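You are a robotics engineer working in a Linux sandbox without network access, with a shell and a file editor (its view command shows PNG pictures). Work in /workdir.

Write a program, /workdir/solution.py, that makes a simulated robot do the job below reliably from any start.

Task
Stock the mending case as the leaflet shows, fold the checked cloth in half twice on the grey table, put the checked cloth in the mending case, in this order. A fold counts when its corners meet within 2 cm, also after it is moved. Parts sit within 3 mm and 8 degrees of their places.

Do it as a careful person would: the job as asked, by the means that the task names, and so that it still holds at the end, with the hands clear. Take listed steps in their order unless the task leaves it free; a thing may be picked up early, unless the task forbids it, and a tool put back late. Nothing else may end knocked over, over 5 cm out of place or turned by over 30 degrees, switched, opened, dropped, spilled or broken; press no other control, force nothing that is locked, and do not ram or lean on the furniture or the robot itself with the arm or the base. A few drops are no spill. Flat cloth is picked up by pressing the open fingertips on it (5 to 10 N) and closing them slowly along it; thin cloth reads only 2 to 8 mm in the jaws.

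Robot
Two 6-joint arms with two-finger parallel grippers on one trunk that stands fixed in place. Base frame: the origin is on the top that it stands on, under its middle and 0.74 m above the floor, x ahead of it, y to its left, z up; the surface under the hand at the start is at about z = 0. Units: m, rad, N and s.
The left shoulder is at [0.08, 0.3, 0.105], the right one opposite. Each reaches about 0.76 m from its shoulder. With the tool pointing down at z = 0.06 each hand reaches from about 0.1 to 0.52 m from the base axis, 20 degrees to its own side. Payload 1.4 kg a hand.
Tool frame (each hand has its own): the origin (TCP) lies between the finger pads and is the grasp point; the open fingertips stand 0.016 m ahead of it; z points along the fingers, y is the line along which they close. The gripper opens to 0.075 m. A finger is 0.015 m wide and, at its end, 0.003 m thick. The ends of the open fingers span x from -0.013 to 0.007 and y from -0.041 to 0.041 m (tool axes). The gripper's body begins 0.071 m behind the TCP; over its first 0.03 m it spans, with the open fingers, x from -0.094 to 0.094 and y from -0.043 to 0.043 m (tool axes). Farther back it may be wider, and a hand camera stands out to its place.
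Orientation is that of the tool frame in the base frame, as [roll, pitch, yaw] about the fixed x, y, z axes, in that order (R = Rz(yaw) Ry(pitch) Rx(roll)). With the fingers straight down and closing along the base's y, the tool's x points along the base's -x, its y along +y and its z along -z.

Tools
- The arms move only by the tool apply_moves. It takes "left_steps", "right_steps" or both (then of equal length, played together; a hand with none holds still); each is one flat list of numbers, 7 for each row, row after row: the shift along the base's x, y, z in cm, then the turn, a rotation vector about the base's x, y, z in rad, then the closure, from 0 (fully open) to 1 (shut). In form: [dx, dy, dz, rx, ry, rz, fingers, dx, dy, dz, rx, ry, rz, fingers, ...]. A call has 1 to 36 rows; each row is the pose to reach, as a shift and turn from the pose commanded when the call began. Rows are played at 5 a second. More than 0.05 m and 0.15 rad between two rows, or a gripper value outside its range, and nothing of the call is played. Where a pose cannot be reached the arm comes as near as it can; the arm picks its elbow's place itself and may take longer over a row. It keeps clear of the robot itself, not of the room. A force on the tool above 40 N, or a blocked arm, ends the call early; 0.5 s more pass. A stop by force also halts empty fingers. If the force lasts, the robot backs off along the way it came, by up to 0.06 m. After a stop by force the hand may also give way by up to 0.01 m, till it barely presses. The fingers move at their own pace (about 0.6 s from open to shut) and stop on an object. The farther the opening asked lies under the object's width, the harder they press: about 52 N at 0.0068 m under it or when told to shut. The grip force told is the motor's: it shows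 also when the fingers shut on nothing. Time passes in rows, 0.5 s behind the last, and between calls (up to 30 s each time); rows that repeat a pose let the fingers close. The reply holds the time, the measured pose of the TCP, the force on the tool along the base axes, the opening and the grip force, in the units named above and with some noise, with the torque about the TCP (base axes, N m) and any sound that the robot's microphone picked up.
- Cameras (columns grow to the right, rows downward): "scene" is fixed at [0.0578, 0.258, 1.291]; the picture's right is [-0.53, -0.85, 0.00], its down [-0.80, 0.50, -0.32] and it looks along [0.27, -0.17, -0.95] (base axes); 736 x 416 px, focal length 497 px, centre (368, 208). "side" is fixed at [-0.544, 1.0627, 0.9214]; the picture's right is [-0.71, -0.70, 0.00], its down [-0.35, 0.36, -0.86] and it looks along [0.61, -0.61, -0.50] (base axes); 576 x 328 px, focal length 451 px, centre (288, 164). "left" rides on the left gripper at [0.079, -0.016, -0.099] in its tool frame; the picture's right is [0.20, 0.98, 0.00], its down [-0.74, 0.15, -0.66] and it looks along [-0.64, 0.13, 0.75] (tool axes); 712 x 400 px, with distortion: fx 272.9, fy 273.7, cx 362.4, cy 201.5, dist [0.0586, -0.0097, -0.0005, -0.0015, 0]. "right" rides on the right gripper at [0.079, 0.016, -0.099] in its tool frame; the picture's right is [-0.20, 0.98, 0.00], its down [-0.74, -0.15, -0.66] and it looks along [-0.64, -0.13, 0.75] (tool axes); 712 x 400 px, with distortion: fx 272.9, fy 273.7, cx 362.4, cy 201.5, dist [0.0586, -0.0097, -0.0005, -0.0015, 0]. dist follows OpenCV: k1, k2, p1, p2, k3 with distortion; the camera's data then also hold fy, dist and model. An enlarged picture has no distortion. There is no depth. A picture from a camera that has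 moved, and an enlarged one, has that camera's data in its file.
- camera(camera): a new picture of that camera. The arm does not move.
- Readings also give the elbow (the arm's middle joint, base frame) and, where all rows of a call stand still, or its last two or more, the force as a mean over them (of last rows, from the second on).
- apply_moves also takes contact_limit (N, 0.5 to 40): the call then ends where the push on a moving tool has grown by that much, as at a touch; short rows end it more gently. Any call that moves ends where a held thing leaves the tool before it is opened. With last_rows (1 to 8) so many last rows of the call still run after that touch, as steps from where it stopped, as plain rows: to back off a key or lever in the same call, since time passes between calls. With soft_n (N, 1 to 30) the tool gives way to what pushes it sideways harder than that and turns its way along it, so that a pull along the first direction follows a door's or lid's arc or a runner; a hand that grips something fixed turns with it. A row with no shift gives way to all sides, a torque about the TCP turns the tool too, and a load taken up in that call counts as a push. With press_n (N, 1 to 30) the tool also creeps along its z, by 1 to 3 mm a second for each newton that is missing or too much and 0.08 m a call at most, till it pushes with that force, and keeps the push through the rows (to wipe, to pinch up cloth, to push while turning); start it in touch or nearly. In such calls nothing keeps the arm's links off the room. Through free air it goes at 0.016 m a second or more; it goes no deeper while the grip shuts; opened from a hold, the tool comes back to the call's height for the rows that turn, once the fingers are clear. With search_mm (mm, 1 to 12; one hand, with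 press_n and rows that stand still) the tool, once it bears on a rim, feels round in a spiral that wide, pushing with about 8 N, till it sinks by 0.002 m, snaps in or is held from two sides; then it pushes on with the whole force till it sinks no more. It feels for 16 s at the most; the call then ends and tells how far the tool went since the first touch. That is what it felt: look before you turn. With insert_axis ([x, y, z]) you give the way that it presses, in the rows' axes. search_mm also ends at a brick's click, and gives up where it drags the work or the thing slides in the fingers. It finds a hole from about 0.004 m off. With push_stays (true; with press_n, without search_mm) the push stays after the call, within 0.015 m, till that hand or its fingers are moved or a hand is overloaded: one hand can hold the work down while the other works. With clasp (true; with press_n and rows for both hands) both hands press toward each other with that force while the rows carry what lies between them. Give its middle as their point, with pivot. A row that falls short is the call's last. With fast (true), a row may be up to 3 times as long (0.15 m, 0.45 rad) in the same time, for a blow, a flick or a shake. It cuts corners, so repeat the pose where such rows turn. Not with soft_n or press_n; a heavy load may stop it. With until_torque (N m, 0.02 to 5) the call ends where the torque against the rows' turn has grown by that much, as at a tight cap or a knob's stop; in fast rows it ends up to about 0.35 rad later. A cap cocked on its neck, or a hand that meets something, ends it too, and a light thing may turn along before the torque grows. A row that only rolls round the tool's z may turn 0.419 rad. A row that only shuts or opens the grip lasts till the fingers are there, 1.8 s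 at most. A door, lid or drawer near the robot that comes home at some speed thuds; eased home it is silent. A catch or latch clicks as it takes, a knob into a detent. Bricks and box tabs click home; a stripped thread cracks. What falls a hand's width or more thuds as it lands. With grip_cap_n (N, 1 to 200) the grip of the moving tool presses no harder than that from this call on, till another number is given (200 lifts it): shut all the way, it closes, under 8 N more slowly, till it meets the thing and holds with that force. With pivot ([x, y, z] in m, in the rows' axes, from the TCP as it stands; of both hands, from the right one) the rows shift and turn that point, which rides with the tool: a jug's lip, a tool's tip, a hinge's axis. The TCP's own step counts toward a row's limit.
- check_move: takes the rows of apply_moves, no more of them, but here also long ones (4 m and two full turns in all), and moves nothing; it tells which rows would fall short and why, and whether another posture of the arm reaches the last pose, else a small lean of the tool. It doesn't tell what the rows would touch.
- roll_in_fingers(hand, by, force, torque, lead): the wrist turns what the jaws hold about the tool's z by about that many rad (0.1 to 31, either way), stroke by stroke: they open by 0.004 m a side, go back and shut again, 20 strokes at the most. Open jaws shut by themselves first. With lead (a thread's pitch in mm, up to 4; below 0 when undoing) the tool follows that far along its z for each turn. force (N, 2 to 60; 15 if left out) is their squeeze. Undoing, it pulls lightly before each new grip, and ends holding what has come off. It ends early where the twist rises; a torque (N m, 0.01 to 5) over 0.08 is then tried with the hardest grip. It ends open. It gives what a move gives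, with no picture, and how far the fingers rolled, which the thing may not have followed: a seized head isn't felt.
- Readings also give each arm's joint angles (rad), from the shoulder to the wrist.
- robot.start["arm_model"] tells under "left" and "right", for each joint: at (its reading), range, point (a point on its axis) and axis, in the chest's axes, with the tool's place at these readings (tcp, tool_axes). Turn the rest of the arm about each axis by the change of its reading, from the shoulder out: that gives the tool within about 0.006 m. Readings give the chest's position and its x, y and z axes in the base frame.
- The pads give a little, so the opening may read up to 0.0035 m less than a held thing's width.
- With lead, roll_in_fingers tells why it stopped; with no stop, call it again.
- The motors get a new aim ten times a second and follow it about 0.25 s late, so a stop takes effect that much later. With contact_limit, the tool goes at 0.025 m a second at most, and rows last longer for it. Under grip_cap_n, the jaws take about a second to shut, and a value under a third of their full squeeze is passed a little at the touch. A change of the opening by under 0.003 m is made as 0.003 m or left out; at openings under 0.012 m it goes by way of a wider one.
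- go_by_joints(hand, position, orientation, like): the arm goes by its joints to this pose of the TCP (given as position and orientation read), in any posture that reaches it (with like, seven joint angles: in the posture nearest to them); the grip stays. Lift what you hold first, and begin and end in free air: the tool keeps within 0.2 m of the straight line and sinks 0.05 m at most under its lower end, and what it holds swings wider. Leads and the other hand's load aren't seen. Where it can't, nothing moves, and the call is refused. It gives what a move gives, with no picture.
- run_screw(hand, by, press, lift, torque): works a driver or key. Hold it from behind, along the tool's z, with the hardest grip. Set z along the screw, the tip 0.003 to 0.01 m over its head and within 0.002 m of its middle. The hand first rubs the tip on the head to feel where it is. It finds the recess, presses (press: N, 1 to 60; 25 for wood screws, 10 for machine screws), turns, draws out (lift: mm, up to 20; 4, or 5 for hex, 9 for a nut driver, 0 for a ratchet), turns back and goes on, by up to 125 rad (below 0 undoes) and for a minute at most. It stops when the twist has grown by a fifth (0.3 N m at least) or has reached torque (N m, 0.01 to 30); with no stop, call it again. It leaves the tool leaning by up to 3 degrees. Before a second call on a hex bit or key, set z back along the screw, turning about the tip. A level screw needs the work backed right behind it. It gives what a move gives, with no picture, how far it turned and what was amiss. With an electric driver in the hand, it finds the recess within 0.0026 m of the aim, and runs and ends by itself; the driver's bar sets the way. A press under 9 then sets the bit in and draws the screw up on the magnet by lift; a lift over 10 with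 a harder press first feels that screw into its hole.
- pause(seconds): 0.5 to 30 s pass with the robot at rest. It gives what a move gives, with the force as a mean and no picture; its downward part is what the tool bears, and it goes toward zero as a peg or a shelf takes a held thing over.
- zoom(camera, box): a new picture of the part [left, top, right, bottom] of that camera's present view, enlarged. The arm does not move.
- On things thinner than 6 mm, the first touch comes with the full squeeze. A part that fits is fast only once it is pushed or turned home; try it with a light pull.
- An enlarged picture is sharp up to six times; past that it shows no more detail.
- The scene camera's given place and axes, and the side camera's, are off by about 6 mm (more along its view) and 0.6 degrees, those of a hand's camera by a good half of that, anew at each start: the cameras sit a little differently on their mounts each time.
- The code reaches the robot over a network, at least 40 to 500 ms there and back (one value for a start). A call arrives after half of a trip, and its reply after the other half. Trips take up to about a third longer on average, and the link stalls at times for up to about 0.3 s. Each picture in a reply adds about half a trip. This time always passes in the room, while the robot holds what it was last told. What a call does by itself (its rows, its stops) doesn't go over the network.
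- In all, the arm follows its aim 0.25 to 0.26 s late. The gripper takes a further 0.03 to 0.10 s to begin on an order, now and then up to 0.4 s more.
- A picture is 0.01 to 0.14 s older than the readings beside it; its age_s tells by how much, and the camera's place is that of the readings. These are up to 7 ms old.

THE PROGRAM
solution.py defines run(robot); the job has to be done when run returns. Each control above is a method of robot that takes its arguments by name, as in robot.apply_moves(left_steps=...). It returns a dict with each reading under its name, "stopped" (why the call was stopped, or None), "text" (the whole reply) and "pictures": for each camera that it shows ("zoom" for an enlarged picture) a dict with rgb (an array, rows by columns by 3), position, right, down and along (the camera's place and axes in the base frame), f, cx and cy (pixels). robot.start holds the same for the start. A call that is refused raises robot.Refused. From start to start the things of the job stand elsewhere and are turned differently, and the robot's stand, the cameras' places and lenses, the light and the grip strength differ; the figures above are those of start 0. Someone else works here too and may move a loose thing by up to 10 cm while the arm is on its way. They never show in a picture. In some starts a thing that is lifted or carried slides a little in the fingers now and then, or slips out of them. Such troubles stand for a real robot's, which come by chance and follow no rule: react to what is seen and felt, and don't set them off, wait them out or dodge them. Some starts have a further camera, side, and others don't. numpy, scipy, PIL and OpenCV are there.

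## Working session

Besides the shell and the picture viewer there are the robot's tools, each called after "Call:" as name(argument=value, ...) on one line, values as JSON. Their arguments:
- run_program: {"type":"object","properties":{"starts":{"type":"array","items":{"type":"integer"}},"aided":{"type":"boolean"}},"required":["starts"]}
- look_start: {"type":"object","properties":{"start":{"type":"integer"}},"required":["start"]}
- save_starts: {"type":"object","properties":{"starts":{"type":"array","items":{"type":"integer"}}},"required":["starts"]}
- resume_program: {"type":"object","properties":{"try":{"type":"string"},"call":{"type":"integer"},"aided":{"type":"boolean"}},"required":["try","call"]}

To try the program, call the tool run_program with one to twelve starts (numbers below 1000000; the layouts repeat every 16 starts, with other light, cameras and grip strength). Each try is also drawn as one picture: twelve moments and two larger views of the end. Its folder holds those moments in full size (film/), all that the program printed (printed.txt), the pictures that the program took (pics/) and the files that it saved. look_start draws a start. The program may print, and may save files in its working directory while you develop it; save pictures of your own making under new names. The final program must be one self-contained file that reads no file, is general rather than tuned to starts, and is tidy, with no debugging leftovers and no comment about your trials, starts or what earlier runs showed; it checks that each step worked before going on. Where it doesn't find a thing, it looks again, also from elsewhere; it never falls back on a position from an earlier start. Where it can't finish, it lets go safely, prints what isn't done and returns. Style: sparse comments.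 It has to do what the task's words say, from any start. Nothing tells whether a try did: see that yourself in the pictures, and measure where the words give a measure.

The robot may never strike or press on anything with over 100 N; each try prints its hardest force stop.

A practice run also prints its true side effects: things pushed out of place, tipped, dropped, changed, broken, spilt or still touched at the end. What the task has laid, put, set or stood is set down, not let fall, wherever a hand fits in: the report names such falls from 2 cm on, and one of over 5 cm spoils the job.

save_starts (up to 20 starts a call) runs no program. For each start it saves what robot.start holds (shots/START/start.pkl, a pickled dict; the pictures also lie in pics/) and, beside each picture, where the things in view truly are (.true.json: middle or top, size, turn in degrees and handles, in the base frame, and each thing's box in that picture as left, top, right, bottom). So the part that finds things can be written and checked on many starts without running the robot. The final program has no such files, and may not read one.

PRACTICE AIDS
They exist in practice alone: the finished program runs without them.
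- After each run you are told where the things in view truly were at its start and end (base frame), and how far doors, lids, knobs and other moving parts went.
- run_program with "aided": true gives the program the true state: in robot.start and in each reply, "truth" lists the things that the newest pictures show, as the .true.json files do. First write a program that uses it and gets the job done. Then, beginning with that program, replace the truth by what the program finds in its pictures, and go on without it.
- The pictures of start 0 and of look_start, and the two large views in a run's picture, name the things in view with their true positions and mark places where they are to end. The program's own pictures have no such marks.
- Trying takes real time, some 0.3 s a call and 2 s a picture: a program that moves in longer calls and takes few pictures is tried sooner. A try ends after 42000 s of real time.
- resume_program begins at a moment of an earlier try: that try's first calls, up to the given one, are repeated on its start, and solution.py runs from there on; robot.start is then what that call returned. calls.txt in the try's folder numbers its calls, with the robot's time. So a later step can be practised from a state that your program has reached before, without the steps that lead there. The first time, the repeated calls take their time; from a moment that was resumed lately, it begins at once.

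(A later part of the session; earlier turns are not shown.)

Call:
run_program(starts=[0,2,6,9,13,29,45,61,93,125], aided=true)

```text
start 0: the program ran to its end; ended at 482 s after 248 calls; force stops 0; side effects: none; picture: runs/149_start0/film.png
truly, at the start (base frame, m): cotton spool middle [0.608, -0.289, 0.017], turned -85.0 degrees; cotton spool middle [0.57, -0.341, 0.017], turned -99.0 degrees; cotton spool middle [0.171, -0.197, 0.017], turned 55.0 degrees; cotton spool middle [0.337, -0.315, 0.017], turned 88.0 degrees; cotton spool middle [0.617, -0.213, 0.017], turned -111.0 degrees; pin pot middle [0.293, -0.381, 0.013], turned 149.0 degrees; thimble middle [0.333, -0.47, 0.011], turned -112.0 degrees; needle tube middle [0.398, -0.299, 0.031], turned 33.0 degrees; tape measure middle [0.475, -0.467, 0.008], turned -158.0 degrees; checked cloth middle [0.386, 0.232, 0.001], its own corners [[0.227, 0.417, 0.002], [0.205, 0.084, 0.001], [0.536, 0.055, 0.001], [0.559, 0.388, 0.001]], 100% lying open; grey table top [0.348, 0.08, 0.0], turned -90.0 degrees; mending case top [0.441, -0.142, 0.005], turned -90.0 degrees; mending case middle [0.398, -0.142, 0.017], turned -90.0 degrees; mending kit leaflet middle [0.647, 0.203, 0.143], turned -90.0 degrees
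truly, at the end (base frame, m): cotton spool middle [0.608, -0.289, 0.017], turned -85.0 degrees; cotton spool middle [0.57, -0.341, 0.017], turned -99.0 degrees; cotton spool middle [0.171, -0.197, 0.017], turned 55.0 degrees; cotton spool middle [0.337, -0.315, 0.017], turned 88.0 degrees; cotton spool middle [0.617, -0.213, 0.017], turned -111.0 degrees; pin pot middle [0.293, -0.381, 0.013], turned 149.0 degrees; needle tube middle [0.398, -0.299, 0.031], turned 33.0 degrees; tape measure middle [0.475, -0.467, 0.008], turned -158.0 degrees; checked cloth middle [0.335, 0.167, 0.005], its own corners [[0.286, 0.069, 0.007], [0.273, 0.084, 0.001], [0.277, 0.072, 0.001], [0.26, 0.08, 0.007]], 28% lying open; grey table top [0.348, 0.08, 0.0], turned -90.0 degrees; mending case top [0.441, -0.142, 0.005], turned -90.0 degrees; mending case middle [0.398, -0.142, 0.017], turned -90.0 degrees

start 2: the program ran to its end; ended at 312 s after 216 calls; force stops 0; side effects: none; picture: runs/149_start2/film.png
truly, at the start (base frame, m): cotton spool middle [0.306, -0.59, 0.017], turned 42.0 degrees; cotton spool middle [0.118, -0.582, 0.017], turned -128.0 degrees; cotton spool middle [0.396, -0.587, 0.017], turned -150.0 degrees; cotton spool middle [-0.015, -0.398, 0.017], turned 23.0 degrees; cotton spool middle [0.114, -0.524, 0.017], turned 66.0 degrees; pin pot middle [0.403, -0.642, 0.013], turned 72.0 degrees; thimble middle [0.24, -0.616, 0.011], turned 137.0 degrees; needle tube middle [0.537, -0.478, 0.031], turned -17.0 degrees; tape measure middle [0.127, -0.659, 0.008], turned 171.0 degrees; checked cloth middle [0.277, -0.04, 0.001], its own corners [[0.059, 0.07, 0.002], [0.166, -0.246, 0.001], [0.483, -0.146, 0.001], [0.377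, 0.17, 0.001]], 100% lying open; grey table top [0.298, -0.17, 0.0], turned -90.0 degrees; mending case top [0.391, -0.392, 0.005], turned -90.0 degrees; mending case middle [0.348, -0.392, 0.017], turned -90.0 degrees; mending kit leaflet middle [0.613, -0.023, 0.143], turned -88.0 degrees
truly, at the end (base frame, m): cotton spool middle [0.306, -0.59, 0.017], turned 42.0 degrees; cotton spool middle [0.118, -0.582, 0.017], turned -128.0 degrees; cotton spool middle [0.396, -0.587, 0.017], turned -150.0 degrees; cotton spool middle [-0.015, -0.398, 0.017], turned 23.0 degrees; cotton spool middle [0.114, -0.524, 0.017], turned 66.0 degrees; pin pot middle [0.403, -0.642, 0.013], turned 72.0 degrees; thimble middle [0.24, -0.616, 0.011], turned 137.0 degrees; needle tube middle [0.537, -0.478, 0.031], turned -17.0 degrees; tape measure middle [0.127, -0.659, 0.008], turned 171.0 degrees; checked cloth middle [0.323, 0.009, 0.004], its own corners [[0.238, -0.056, 0.01], [0.241, -0.066, 0.001], [0.234, -0.066, 0.002], [0.239, -0.062, 0.012]], 28% lying open; grey table top [0.298, -0.17, 0.0], turned -90.0 degrees; mending case top [0.391, -0.392, 0.005], turned -90.0 degrees; mending kit leaflet middle [0.613, -0.023, 0.143], turned -88.0 degrees

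start 6: the program ran to its end; ended at 378 s after 259 calls; force stops 0; side effects: pressing cloth is still touched; picture: runs/149_start6/film.png
truly, at the start (base frame, m): cotton spool middle [0.381, -0.362, 0.017], turned -148.0 degrees; cotton spool middle [0.199, -0.219, 0.017], turned 176.0 degrees; cotton spool middle [0.358, -0.48, 0.017], turned -150.0 degrees; cotton spool middle [0.137, -0.377, 0.017], turned 28.0 degrees; cotton spool middle [0.444, -0.449, 0.017], turned 179.0 degrees; pin pot middle [0.237, -0.303, 0.013], turned 19.0 degrees; thimble middle [0.129, -0.243, 0.011], turned -41.0 degrees; needle tube middle [0.496, -0.3, 0.031], turned -67.0 degrees; tape measure middle [0.555, -0.318, 0.008], turned -37.0 degrees; checked cloth middle [0.4, 0.235, 0.001], its own corners [[0.222, 0.401, 0.002], [0.237, 0.067, 0.001], [0.569, 0.076, 0.001], [0.554, 0.409, 0.001]], 100% lying open; grey table top [0.348, 0.08, 0.0], turned -90.0 degrees; mending case top [0.441, -0.142, 0.005], turned -90.0 degrees; mending case middle [0.398, -0.142, 0.017], turned -90.0 degrees; mending kit leaflet middle [0.666, 0.253, 0.143], turned -89.0 degrees
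truly, at the end (base frame, m): cotton spool middle [0.381, -0.362, 0.017], turned -148.0 degrees; cotton spool middle [0.199, -0.219, 0.017], turned 176.0 degrees; cotton spool middle [0.358, -0.48, 0.017], turned -150.0 degrees; cotton spool middle [0.137, -0.377, 0.017], turned 28.0 degrees; pin pot middle [0.237, -0.303, 0.013], turned 19.0 degrees; thimble middle [0.129, -0.243, 0.011], turned -41.0 degrees; needle tube middle [0.496, -0.3, 0.031], turned -67.0 degrees; tape measure middle [0.555, -0.318, 0.008], turned -37.0 degrees; checked cloth middle [0.352, 0.157, 0.005], its own corners [[0.282, 0.069, 0.011], [0.281, 0.074, 0.001], [0.273, 0.077, 0.001], [0.279, 0.072, 0.01]], 28% lying open; grey table top [0.348, 0.08, 0.0], turned -90.0 degrees; mending case top [0.441, -0.142, 0.005], turned -90.0 degrees; mending case middle [0.398, -0.142, 0.017], turned -90.0 degrees; mending kit leaflet middle [0.666, 0.253, 0.143], turned -89.0 degrees

start 9: the program ran to its end; ended at 372 s after 216 calls; force stops 0; side effects: none; picture: runs/149_start9/film.png
truly, at the start (base frame, m): cotton spool middle [0.367, -0.557, 0.017], turned -92.0 degrees; cotton spool middle [0.422, -0.606, 0.017], turned 103.0 degrees; cotton spool middle [0.454, -0.67, 0.017], turned 170.0 degrees; cotton spool middle [0.14, -0.508, 0.017], turned 2.0 degrees; cotton spool middle [0.188, -0.489, 0.017], turned 12.0 degrees; pin pot middle [0.661, -0.443, 0.013], turned 84.0 degrees; thimble middle [0.395, -0.515, 0.011], turned 91.0 degrees; needle tube middle [0.45, -0.559, 0.031], turned -173.0 degrees; tape measure middle [0.298, -0.525, 0.008], turned -175.0 degrees; checked cloth middle [0.336, 0.042, 0.001], its own corners [[0.105, 0.118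, 0.002], [0.256, -0.179, 0.001], [0.555, -0.034, 0.001], [0.404, 0.264, 0.001]], 100% lying open; grey table top [0.348, -0.12, 0.0], turned -90.0 degrees; mending case top [0.441, -0.342, 0.005], turned -90.0 degrees; mending kit leaflet middle [0.66, 0.069, 0.143], turned -92.0 degrees; mending case middle [0.398, -0.342, 0.017], turned -90.0 degrees
truly, at the end (base frame, m): cotton spool middle [0.367, -0.557, 0.017], turned -92.0 degrees; cotton spool middle [0.422, -0.606, 0.017], turned 103.0 degrees; cotton spool middle [0.454, -0.67, 0.017], turned 170.0 degrees; cotton spool middle [0.14, -0.508, 0.017], turned 2.0 degrees; cotton spool middle [0.188, -0.489, 0.017], turned 12.0 degrees; pin pot middle [0.661, -0.443, 0.013], turned 84.0 degrees; thimble middle [0.395, -0.515, 0.011], turned 91.0 degrees; needle tube middle [0.45, -0.559, 0.031], turned -173.0 degrees; tape measure middle [0.298, -0.525, 0.008], turned -175.0 degrees; checked cloth middle [0.358, 0.039, 0.005], its own corners [[0.287, -0.043, 0.01], [0.296, -0.043, 0.001], [0.288, -0.046, 0.002], [0.285, -0.046, 0.014]], 27% lying open; grey table top [0.348, -0.12, 0.0], turned -90.0 degrees; mending case top [0.441, -0.342, 0.005], turned -90.0 degrees; mending case middle [0.398, -0.342, 0.017], turned -90.0 degrees; mending kit leaflet middle [0.66, 0.069, 0.143], turned -92.0 degrees

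start 13: the program ran to its end; ended at 348 s after 223 calls; force stops 0; side effects: none; picture: runs/149_start13/film.png
truly, at the start (base frame, m): cotton spool middle [0.056, -0.473, 0.017], turned -27.0 degrees; cotton spool middle [0.288, -0.62, 0.017], turned 107.0 degrees; cotton spool middle [0.468, -0.498, 0.017], turned 150.0 degrees; cotton spool middle [0.14, -0.47, 0.017], turned 128.0 degrees; cotton spool middle [0.198, -0.545, 0.017], turned -156.0 degrees; pin pot middle [0.396, -0.567, 0.013], turned 113.0 degrees; thimble middle [0.585, -0.343, 0.011], turned 150.0 degrees; needle tube middle [0.487, -0.581, 0.031], turned -117.0 degrees; tape measure middle [0.256, -0.475, 0.008], turned 70.0 degrees; checked cloth middle [0.334, 0.066, 0.001], its own corners [[0.168, 0.244, 0.002], [0.159, -0.089, 0.001], [0.491, -0.105, 0.001], [0.5, 0.229, 0.001]], 100% lying open; grey table top [0.298, -0.07, 0.0], turned -90.0 degrees; mending case top [0.391, -0.292, 0.005], turned -90.0 degrees; mending kit leaflet middle [0.613, 0.055, 0.143], turned -87.0 degrees
truly, at the end (base frame, m): cotton spool middle [0.056, -0.473, 0.017], turned -27.0 degrees; cotton spool middle [0.288, -0.62, 0.017], turned 107.0 degrees; cotton spool middle [0.468, -0.498, 0.017], turned 150.0 degrees; cotton spool middle [0.198, -0.545, 0.017], turned -156.0 degrees; pin pot middle [0.396, -0.567, 0.013], turned 113.0 degrees; thimble middle [0.585, -0.343, 0.011], turned 150.0 degrees; needle tube middle [0.487, -0.581, 0.031], turned -117.0 degrees; tape measure middle [0.256, -0.475, 0.008], turned 70.0 degrees; checked cloth middle [0.35, 0.086, 0.006], its own corners [[0.398, 0.133, 0.014], [0.273, -0.001, 0.001], [0.275, -0.011, 0.001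], [0.279, -0.002, 0.015]], 28% lying open; grey table top [0.298, -0.07, 0.0], turned -90.0 degrees; mending case top [0.391, -0.292, 0.005], turned -90.0 degrees; mending case middle [0.348, -0.292, 0.017], turned -90.0 degrees; mending kit leaflet middle [0.613, 0.055, 0.143], turned -87.0 degrees

start 29: the program ran to its end; ended at 335 s after 219 calls; force stops 0; side effects: none; picture: runs/149_start29/film.png
truly, at the start (base frame, m): cotton spool middle [0.056, -0.473, 0.017], turned -27.0 degrees; cotton spool middle [0.288, -0.62, 0.017], turned 107.0 degrees; cotton spool middle [0.468, -0.498, 0.017], turned 150.0 degrees; cotton spool middle [0.14, -0.47, 0.017], turned 128.0 degrees; cotton spool middle [0.198, -0.545, 0.017], turned -156.0 degrees; pin pot middle [0.396, -0.567, 0.013], turned 113.0 degrees; thimble middle [0.585, -0.343, 0.011], turned 150.0 degrees; needle tube middle [0.487, -0.581, 0.031], turned -117.0 degrees; tape measure middle [0.256, -0.475, 0.008], turned 70.0 degrees; checked cloth middle [0.334, 0.066, 0.001], its own corners [[0.168, 0.244, 0.002], [0.159, -0.089, 0.001], [0.491, -0.105, 0.001], [0.5, 0.229, 0.001]], 100% lying open; grey table top [0.298, -0.07, 0.0], turned -90.0 degrees; mending case top [0.391, -0.292, 0.005], turned -90.0 degrees; mending kit leaflet middle [0.613, 0.055, 0.143], turned -87.0 degrees
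truly, at the end (base frame, m): cotton spool middle [0.056, -0.473, 0.017], turned -27.0 degrees; cotton spool middle [0.288, -0.62, 0.017], turned 107.0 degrees; cotton spool middle [0.468, -0.498, 0.017], turned 150.0 degrees; cotton spool middle [0.14, -0.47, 0.017], turned 128.0 degrees; cotton spool middle [0.198, -0.545, 0.017], turned -156.0 degrees; pin pot middle [0.396, -0.567, 0.013], turned 113.0 degrees; thimble middle [0.585, -0.343, 0.011], turned 150.0 degrees; needle tube middle [0.487, -0.581, 0.031], turned -117.0 degrees; tape measure middle [0.256, -0.475, 0.008], turned 70.0 degrees; checked cloth middle [0.334, 0.064, 0.005], its own corners [[0.258, -0.018, 0.009], [0.273, -0.022, 0.001], [0.267, -0.026, 0.002], [0.263, -0.027, 0.01]], 28% lying open; grey table top [0.298, -0.07, 0.0], turned -90.0 degrees; mending case top [0.391, -0.292, 0.005], turned -90.0 degrees; mending case middle [0.348, -0.292, 0.017], turned -90.0 degrees; mending kit leaflet middle [0.613, 0.055, 0.143], turned -87.0 degrees

start 45: the program ran to its end; ended at 338 s after 223 calls; force stops 0; side effects: none; picture: runs/149_start45/film.png
truly, at the start (base frame, m): cotton spool middle [0.056, -0.473, 0.017], turned -27.0 degrees; cotton spool middle [0.288, -0.62, 0.017], turned 107.0 degrees; cotton spool middle [0.468, -0.498, 0.017], turned 150.0 degrees; cotton spool middle [0.14, -0.47, 0.017], turned 128.0 degrees; cotton spool middle [0.198, -0.545, 0.017], turned -156.0 degrees; pin pot middle [0.396, -0.567, 0.013], turned 113.0 degrees; thimble middle [0.585, -0.343, 0.011], turned 150.0 degrees; needle tube middle [0.487, -0.581, 0.031], turned -117.0 degrees; tape measure middle [0.256, -0.475, 0.008], turned 70.0 degrees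; checked cloth middle [0.334, 0.066, 0.001], its own corners [[0.168, 0.244, 0.002], [0.159, -0.089, 0.001], [0.491, -0.105, 0.001], [0.5, 0.229, 0.001]], 100% lying open; grey table top [0.298, -0.07, 0.0], turned -90.0 degrees; mending case top [0.391, -0.292, 0.005], turned -90.0 degrees; mending kit leaflet middle [0.613, 0.055, 0.143], turned -87.0 degrees
truly, at the end (base frame, m): cotton spool middle [0.056, -0.473, 0.017], turned -27.0 degrees; cotton spool middle [0.288, -0.62, 0.017], turned 107.0 degrees; cotton spool middle [0.468, -0.498, 0.017], turned 150.0 degrees; cotton spool middle [0.14, -0.47, 0.017], turned 128.0 degrees; pin pot middle [0.396, -0.567, 0.013], turned 113.0 degrees; thimble middle [0.585, -0.343, 0.011], turned 150.0 degrees; needle tube middle [0.487, -0.581, 0.031], turned -117.0 degrees; tape measure middle [0.256, -0.475, 0.008], turned 70.0 degrees; checked cloth middle [0.34, 0.099, 0.006], its own corners [[0.278, 0.018, 0.012], [0.274, 0.01, 0.001], [0.271, 0.011, 0.002], [0.264, 0.014, 0.011]], 27% lying open; grey table top [0.298, -0.07, 0.0], turned -90.0 degrees; mending case top [0.391, -0.292, 0.005], turned -90.0 degrees; mending kit leaflet middle [0.613, 0.055, 0.143], turned -87.0 degrees

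start 61: the program ran to its end; ended at 342 s after 223 calls; force stops 0; side effects: none; picture: runs/149_start61/film.png
truly, at the start (base frame, m): cotton spool middle [0.056, -0.473, 0.017], turned -27.0 degrees; cotton spool middle [0.288, -0.62, 0.017], turned 107.0 degrees; cotton spool middle [0.468, -0.498, 0.017], turned 150.0 degrees; cotton spool middle [0.14, -0.47, 0.017], turned 128.0 degrees; cotton spool middle [0.198, -0.545, 0.017], turned -156.0 degrees; pin pot middle [0.396, -0.567, 0.013], turned 113.0 degrees; thimble middle [0.585, -0.343, 0.011], turned 150.0 degrees; needle tube middle [0.487, -0.581, 0.031], turned -117.0 degrees; tape measure middle [0.256, -0.475, 0.008], turned 70.0 degrees; checked cloth middle [0.334, 0.066, 0.001], its own corners [[0.168, 0.244, 0.002], [0.159, -0.089, 0.001], [0.491, -0.105, 0.001], [0.5, 0.229, 0.001]], 100% lying open; grey table top [0.298, -0.07, 0.0], turned -90.0 degrees; mending case top [0.391, -0.292, 0.005], turned -90.0 degrees; mending kit leaflet middle [0.613, 0.055, 0.143], turned -87.0 degrees
truly, at the end (base frame, m): cotton spool middle [0.056, -0.473, 0.017], turned -27.0 degrees; cotton spool middle [0.288, -0.62, 0.017], turned 107.0 degrees; cotton spool middle [0.468, -0.498, 0.017], turned 150.0 degrees; cotton spool middle [0.14, -0.47, 0.017], turned 128.0 degrees; cotton spool middle [0.198, -0.545, 0.017], turned -156.0 degrees; pin pot middle [0.396, -0.567, 0.013], turned 113.0 degrees; thimble middle [0.585, -0.343, 0.011], turned 150.0 degrees; needle tube middle [0.487, -0.581, 0.031], turned -117.0 degrees; tape measure middle [0.256, -0.475, 0.008], turned 70.0 degrees; checked cloth middle [0.34, 0.09, 0.007], its own corners [[0.289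, 0.006, 0.008], [0.288, -0.006, 0.001], [0.29, -0.011, 0.001], [0.287, -0.008, 0.005]], 26% lying open; grey table top [0.298, -0.07, 0.0], turned -90.0 degrees; mending case top [0.391, -0.292, 0.005], turned -90.0 degrees; mending case middle [0.348, -0.292, 0.017], turned -90.0 degrees; mending kit leaflet middle [0.613, 0.055, 0.143], turned -87.0 degrees

start 93: the program ran to its end; ended at 332 s after 225 calls; force stops 0; side effects: none; picture: runs/149_start93/film.png
truly, at the start (base frame, m): cotton spool middle [0.056, -0.473, 0.017], turned -27.0 degrees; cotton spool middle [0.288, -0.62, 0.017], turned 107.0 degrees; cotton spool middle [0.468, -0.498, 0.017], turned 150.0 degrees; cotton spool middle [0.14, -0.47, 0.017], turned 128.0 degrees; cotton spool middle [0.198, -0.545, 0.017], turned -156.0 degrees; pin pot middle [0.396, -0.567, 0.013], turned 113.0 degrees; thimble middle [0.585, -0.343, 0.011], turned 150.0 degrees; needle tube middle [0.487, -0.581, 0.031], turned -117.0 degrees; tape measure middle [0.256, -0.475, 0.008], turned 70.0 degrees; checked cloth middle [0.334, 0.066, 0.001], its own corners [[0.168, 0.244, 0.002], [0.159, -0.089, 0.001], [0.491, -0.105, 0.001], [0.5, 0.229, 0.001]], 100% lying open; grey table top [0.298, -0.07, 0.0], turned -90.0 degrees; mending case top [0.391, -0.292, 0.005], turned -90.0 degrees; mending kit leaflet middle [0.613, 0.055, 0.143], turned -87.0 degrees
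truly, at the end (base frame, m): cotton spool middle [0.056, -0.473, 0.017], turned -27.0 degrees; cotton spool middle [0.288, -0.62, 0.017], turned 107.0 degrees; cotton spool middle [0.468, -0.498, 0.017], turned 150.0 degrees; cotton spool middle [0.14, -0.47, 0.017], turned 128.0 degrees; cotton spool middle [0.198, -0.545, 0.017], turned -156.0 degrees; pin pot middle [0.396, -0.567, 0.013], turned 113.0 degrees; thimble middle [0.585, -0.343, 0.011], turned 150.0 degrees; needle tube middle [0.487, -0.581, 0.031], turned -117.0 degrees; tape measure middle [0.256, -0.475, 0.008], turned 70.0 degrees; checked cloth middle [0.329, 0.08, 0.005], its own corners [[0.278, -0.006, 0.017], [0.286, -0.014, 0.001], [0.283, -0.024, 0.001], [0.286, -0.021, 0.021]], 28% lying open; grey table top [0.298, -0.07, 0.0], turned -90.0 degrees; mending case top [0.391, -0.292, 0.005], turned -90.0 degrees; mending case middle [0.348, -0.292, 0.017], turned -90.0 degrees; mending kit leaflet middle [0.613, 0.055, 0.143], turned -87.0 degrees

start 125: the program ran to its end; ended at 311 s after 221 calls; force stops 0; side effects: none; picture: runs/149_start125/film.png
truly, at the start (base frame, m): cotton spool middle [0.056, -0.473, 0.017], turned -27.0 degrees; cotton spool middle [0.288, -0.62, 0.017], turned 107.0 degrees; cotton spool middle [0.468, -0.498, 0.017], turned 150.0 degrees; cotton spool middle [0.14, -0.47, 0.017], turned 128.0 degrees; cotton spool middle [0.198, -0.545, 0.017], turned -156.0 degrees; pin pot middle [0.396, -0.567, 0.013], turned 113.0 degrees; thimble middle [0.585, -0.343, 0.011], turned 150.0 degrees; needle tube middle [0.487, -0.581, 0.031], turned -117.0 degrees; tape measure middle [0.256, -0.475, 0.008], turned 70.0 degrees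; checked cloth middle [0.334, 0.066, 0.001], its own corners [[0.168, 0.244, 0.002], [0.159, -0.089, 0.001], [0.491, -0.105, 0.001], [0.5, 0.229, 0.001]], 100% lying open; grey table top [0.298, -0.07, 0.0], turned -90.0 degrees; mending case top [0.391, -0.292, 0.005], turned -90.0 degrees; mending kit leaflet middle [0.613, 0.055, 0.143], turned -87.0 degrees; mending case middle [0.348, -0.292, 0.017], turned -90.0 degrees
truly, at the end (base frame, m): cotton spool middle [0.056, -0.473, 0.017], turned -27.0 degrees; cotton spool middle [0.288, -0.62, 0.017], turned 107.0 degrees; cotton spool middle [0.468, -0.498, 0.017], turned 150.0 degrees; cotton spool middle [0.14, -0.47, 0.017], turned 128.0 degrees; cotton spool middle [0.198, -0.545, 0.017], turned -156.0 degrees; pin pot middle [0.396, -0.567, 0.013], turned 113.0 degrees; thimble middle [0.585, -0.343, 0.011], turned 150.0 degrees; needle tube middle [0.487, -0.581, 0.031], turned -117.0 degrees; tape measure middle [0.256, -0.475, 0.008], turned 70.0 degrees; checked cloth middle [0.324, 0.091, 0.007], its own corners [[0.271, 0.011, 0.011], [0.263, 0.004, 0.001], [0.258, -0.002, 0.002], [0.262, -0.003, 0.014]], 28% lying open; grey table top [0.298, -0.07, 0.0], turned -90.0 degrees; mending case top [0.391, -0.292, 0.005], turned -90.0 degrees; mending case middle [0.348, -0.292, 0.017], turned -90.0 degrees; mending kit leaflet middle [0.613, 0.055, 0.143], turned -87.0 degrees
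```

```bash
cd /workdir && cat > h1 <<'E'
for r in runs/$1*; do echo "== ${r#runs/$1_} $(grep ' GAP' $r/log.txt | sed -n 2p | cut -d' ' -f5-) $(grep -m1 -o '03:.* max' $r/log.txt| cut -d' ' -f1,3)"; grep -E ' (H|CRASH|TROUBLE) ' $r/log.txt | cut -d' ' -f5- | cut -c1-150; done
E
chmod +x h1; ./h1 149
```

```text
== start0 3.6 2.4 03:-6,-11 12:-4,-3
l0.4 | 12,-9,8 0,0 > 11,-11,6 | -15,6,7 0,0 > -14,4,6 | 12 -1,11 b -5,4 M30>29
l0.3 | 11,-10,6 -1,1 > 9,-11,6 | -14,4,6 -1,0 > -14,4,6 | 12 -2,12 b -1,0 M29>28
== start125 2.6 3.0 03:9,-12 12:3,-6
l0.1 | 15,10,8 0,-1 > 14,9,9 | 0,-2,13 0,0 > 0,-2,13 | 12 5,5 b -4,3 M23>22
l0.1 | 13,9,9 0,-1 > 12,8,9 | 0,-2,13 1,2 > 1,-4,12 | 12 6,5 b -2,1 M22>20
== start13 2.8 2.6 03:1,-12 12:3,-3
l0.1 | 147,120,13 -1,-2 > 145,119,14 | 4,5,15 0,0 > 4,4,15 | 12 1,10 b 3,-2 M193>192
l0.1 | 146,119,14 0,-1 > 145,117,13 | 4,4,15 0,1 > 6,3,14 | 12 0,10 b 2,-2 M192>190
== start2 2.8 2.8 03:1,-13 12:-2,-6
l0.0 | 3,6,10 0,-2 > 0,9,8 | -1,4,9 0,2 > 0,3,9 | 12 7,0 b 0,0 M13>13
l0.0 | 0,9,8 0,1 > 0,10,8 | 0,3,9 0,1 > 1,4,10 | 12 7,0 b -2,1 M13>14
== start29 2.6 2.7 03:4,-13 12:1,-6
l0.0 | 1,-1,10 0,-7 > -5,2,10 | -9,-2,8 1,2 > -8,-3,8 | 12 7,3 b 1,-1 M16>15
l0.0 | -5,2,10 0,-7 > -11,8,8 | -8,-3,8 0,1 > -7,-2,8 | 12 7,3 b 1,-1 M15>17
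== start45 2.4 2.7 03:0,-13 12:-6,-6
l0.2 | 7,6,11 0,-1 > 7,5,10 | -7,4,10 0,-1 > -8,4,9 | 12 3,-2 b -6,5 M15>15
l0.2 | 6,6,10 0,0 > 7,7,10 | -8,4,9 0,0 > -8,5,9 | 12 3,-1 b -6,5 M15>15
== start6 2.7 2.7 03:-11,-11 12:-6,-5
the right arm fell short
Stopped('the right arm fell short') [('run', 2608), ('recover', 2424), ('withdraw', 1087), ('glide', 1081), ('follow', 1078), ('play', 1261)]
== start61 2.4 7.8 03:0,-12 12:-2,-5
l0.2 | 6,13,8 1,0 > 6,13,8 | -5,4,2 1,2 > -3,2,3 | 12 -1,6 b -9,7 M19>19
l0.2 | 5,14,8 0,0 > 5,14,7 | -3,2,3 0,2 > -2,1,4 | 12 0,5 b -2,1 M19>18
== start9 3.1 3.2 03:2,-12 12:-2,-4
l0.1 | -6,6,10 1,2 > -4,2,8 | -9,6,14 1,2 > -8,0,14 | 12 7,1 b -1,0 M20>18
l0.0 | -4,2,8 0,0 > -5,2,8 | -8,0,14 0,1 > -7,-1,12 | 12 8,2 b -1,0 M18>17
== start93 2.3 3.2 03:6,-12 12:6,-3
l0.1 | -1,15,16 0,0 > -1,14,16 | -2,0,20 0,2 > -1,-1,19 | 12 7,8 b 0,-1 M25>25
l0.1 | -1,14,16 0,1 > -1,14,16 | -1,-1,19 1,2 > 1,-2,20 | 12 6,8 b 0,0 M25>25
```

```bash
cd /workdir && ls
```

```text
build.py
bx.py
cg
cg2
cl.py
cs
devlib.py
dims.py
e.py
ed.py
el.py
f2.py
f3.py
f4.py
f5.py
f6.py
f7.py
f8.py
g1
h1
lc
lf
lg
ln
lp.py
ls2
mkvar.py
mock.py
mont.py
old
ov.py
p2.py
pics
pm.py
rb.py
rigs
runs
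shots
sm.py
solution.py
src
start0
sv.py
t.py
t1.py
t10.py
t11.py
t12.py
t13.py
t14.py
t15.py
t16.py
t17.py
t18.py
t19.py
t2.py
t20.py
t21.py
t22.py
t23.py
t24.py
t25.py
t26.py
t27.py
t28.py
t29.py
t3.py
t30.py
t31.py
t32.py
t33.py
t34.py
t4.py
t40.py
t41.py
t42.py
t43.py
t44.py
t45.py
t46.py
t5.py
t6.py
t60.py
t61.py
t62.py
t63.py
t64.py
t65.py
t66.py
t67.py
t68.py
t69.py
t7.py
t70.py
t71.py
t72.py
t73.py
t74.py
t75.py
t76.py
t77.py
t8.py
t9.py
tt.py
v
wv.py
wv2.py
wv3.py
wz.py
x
```

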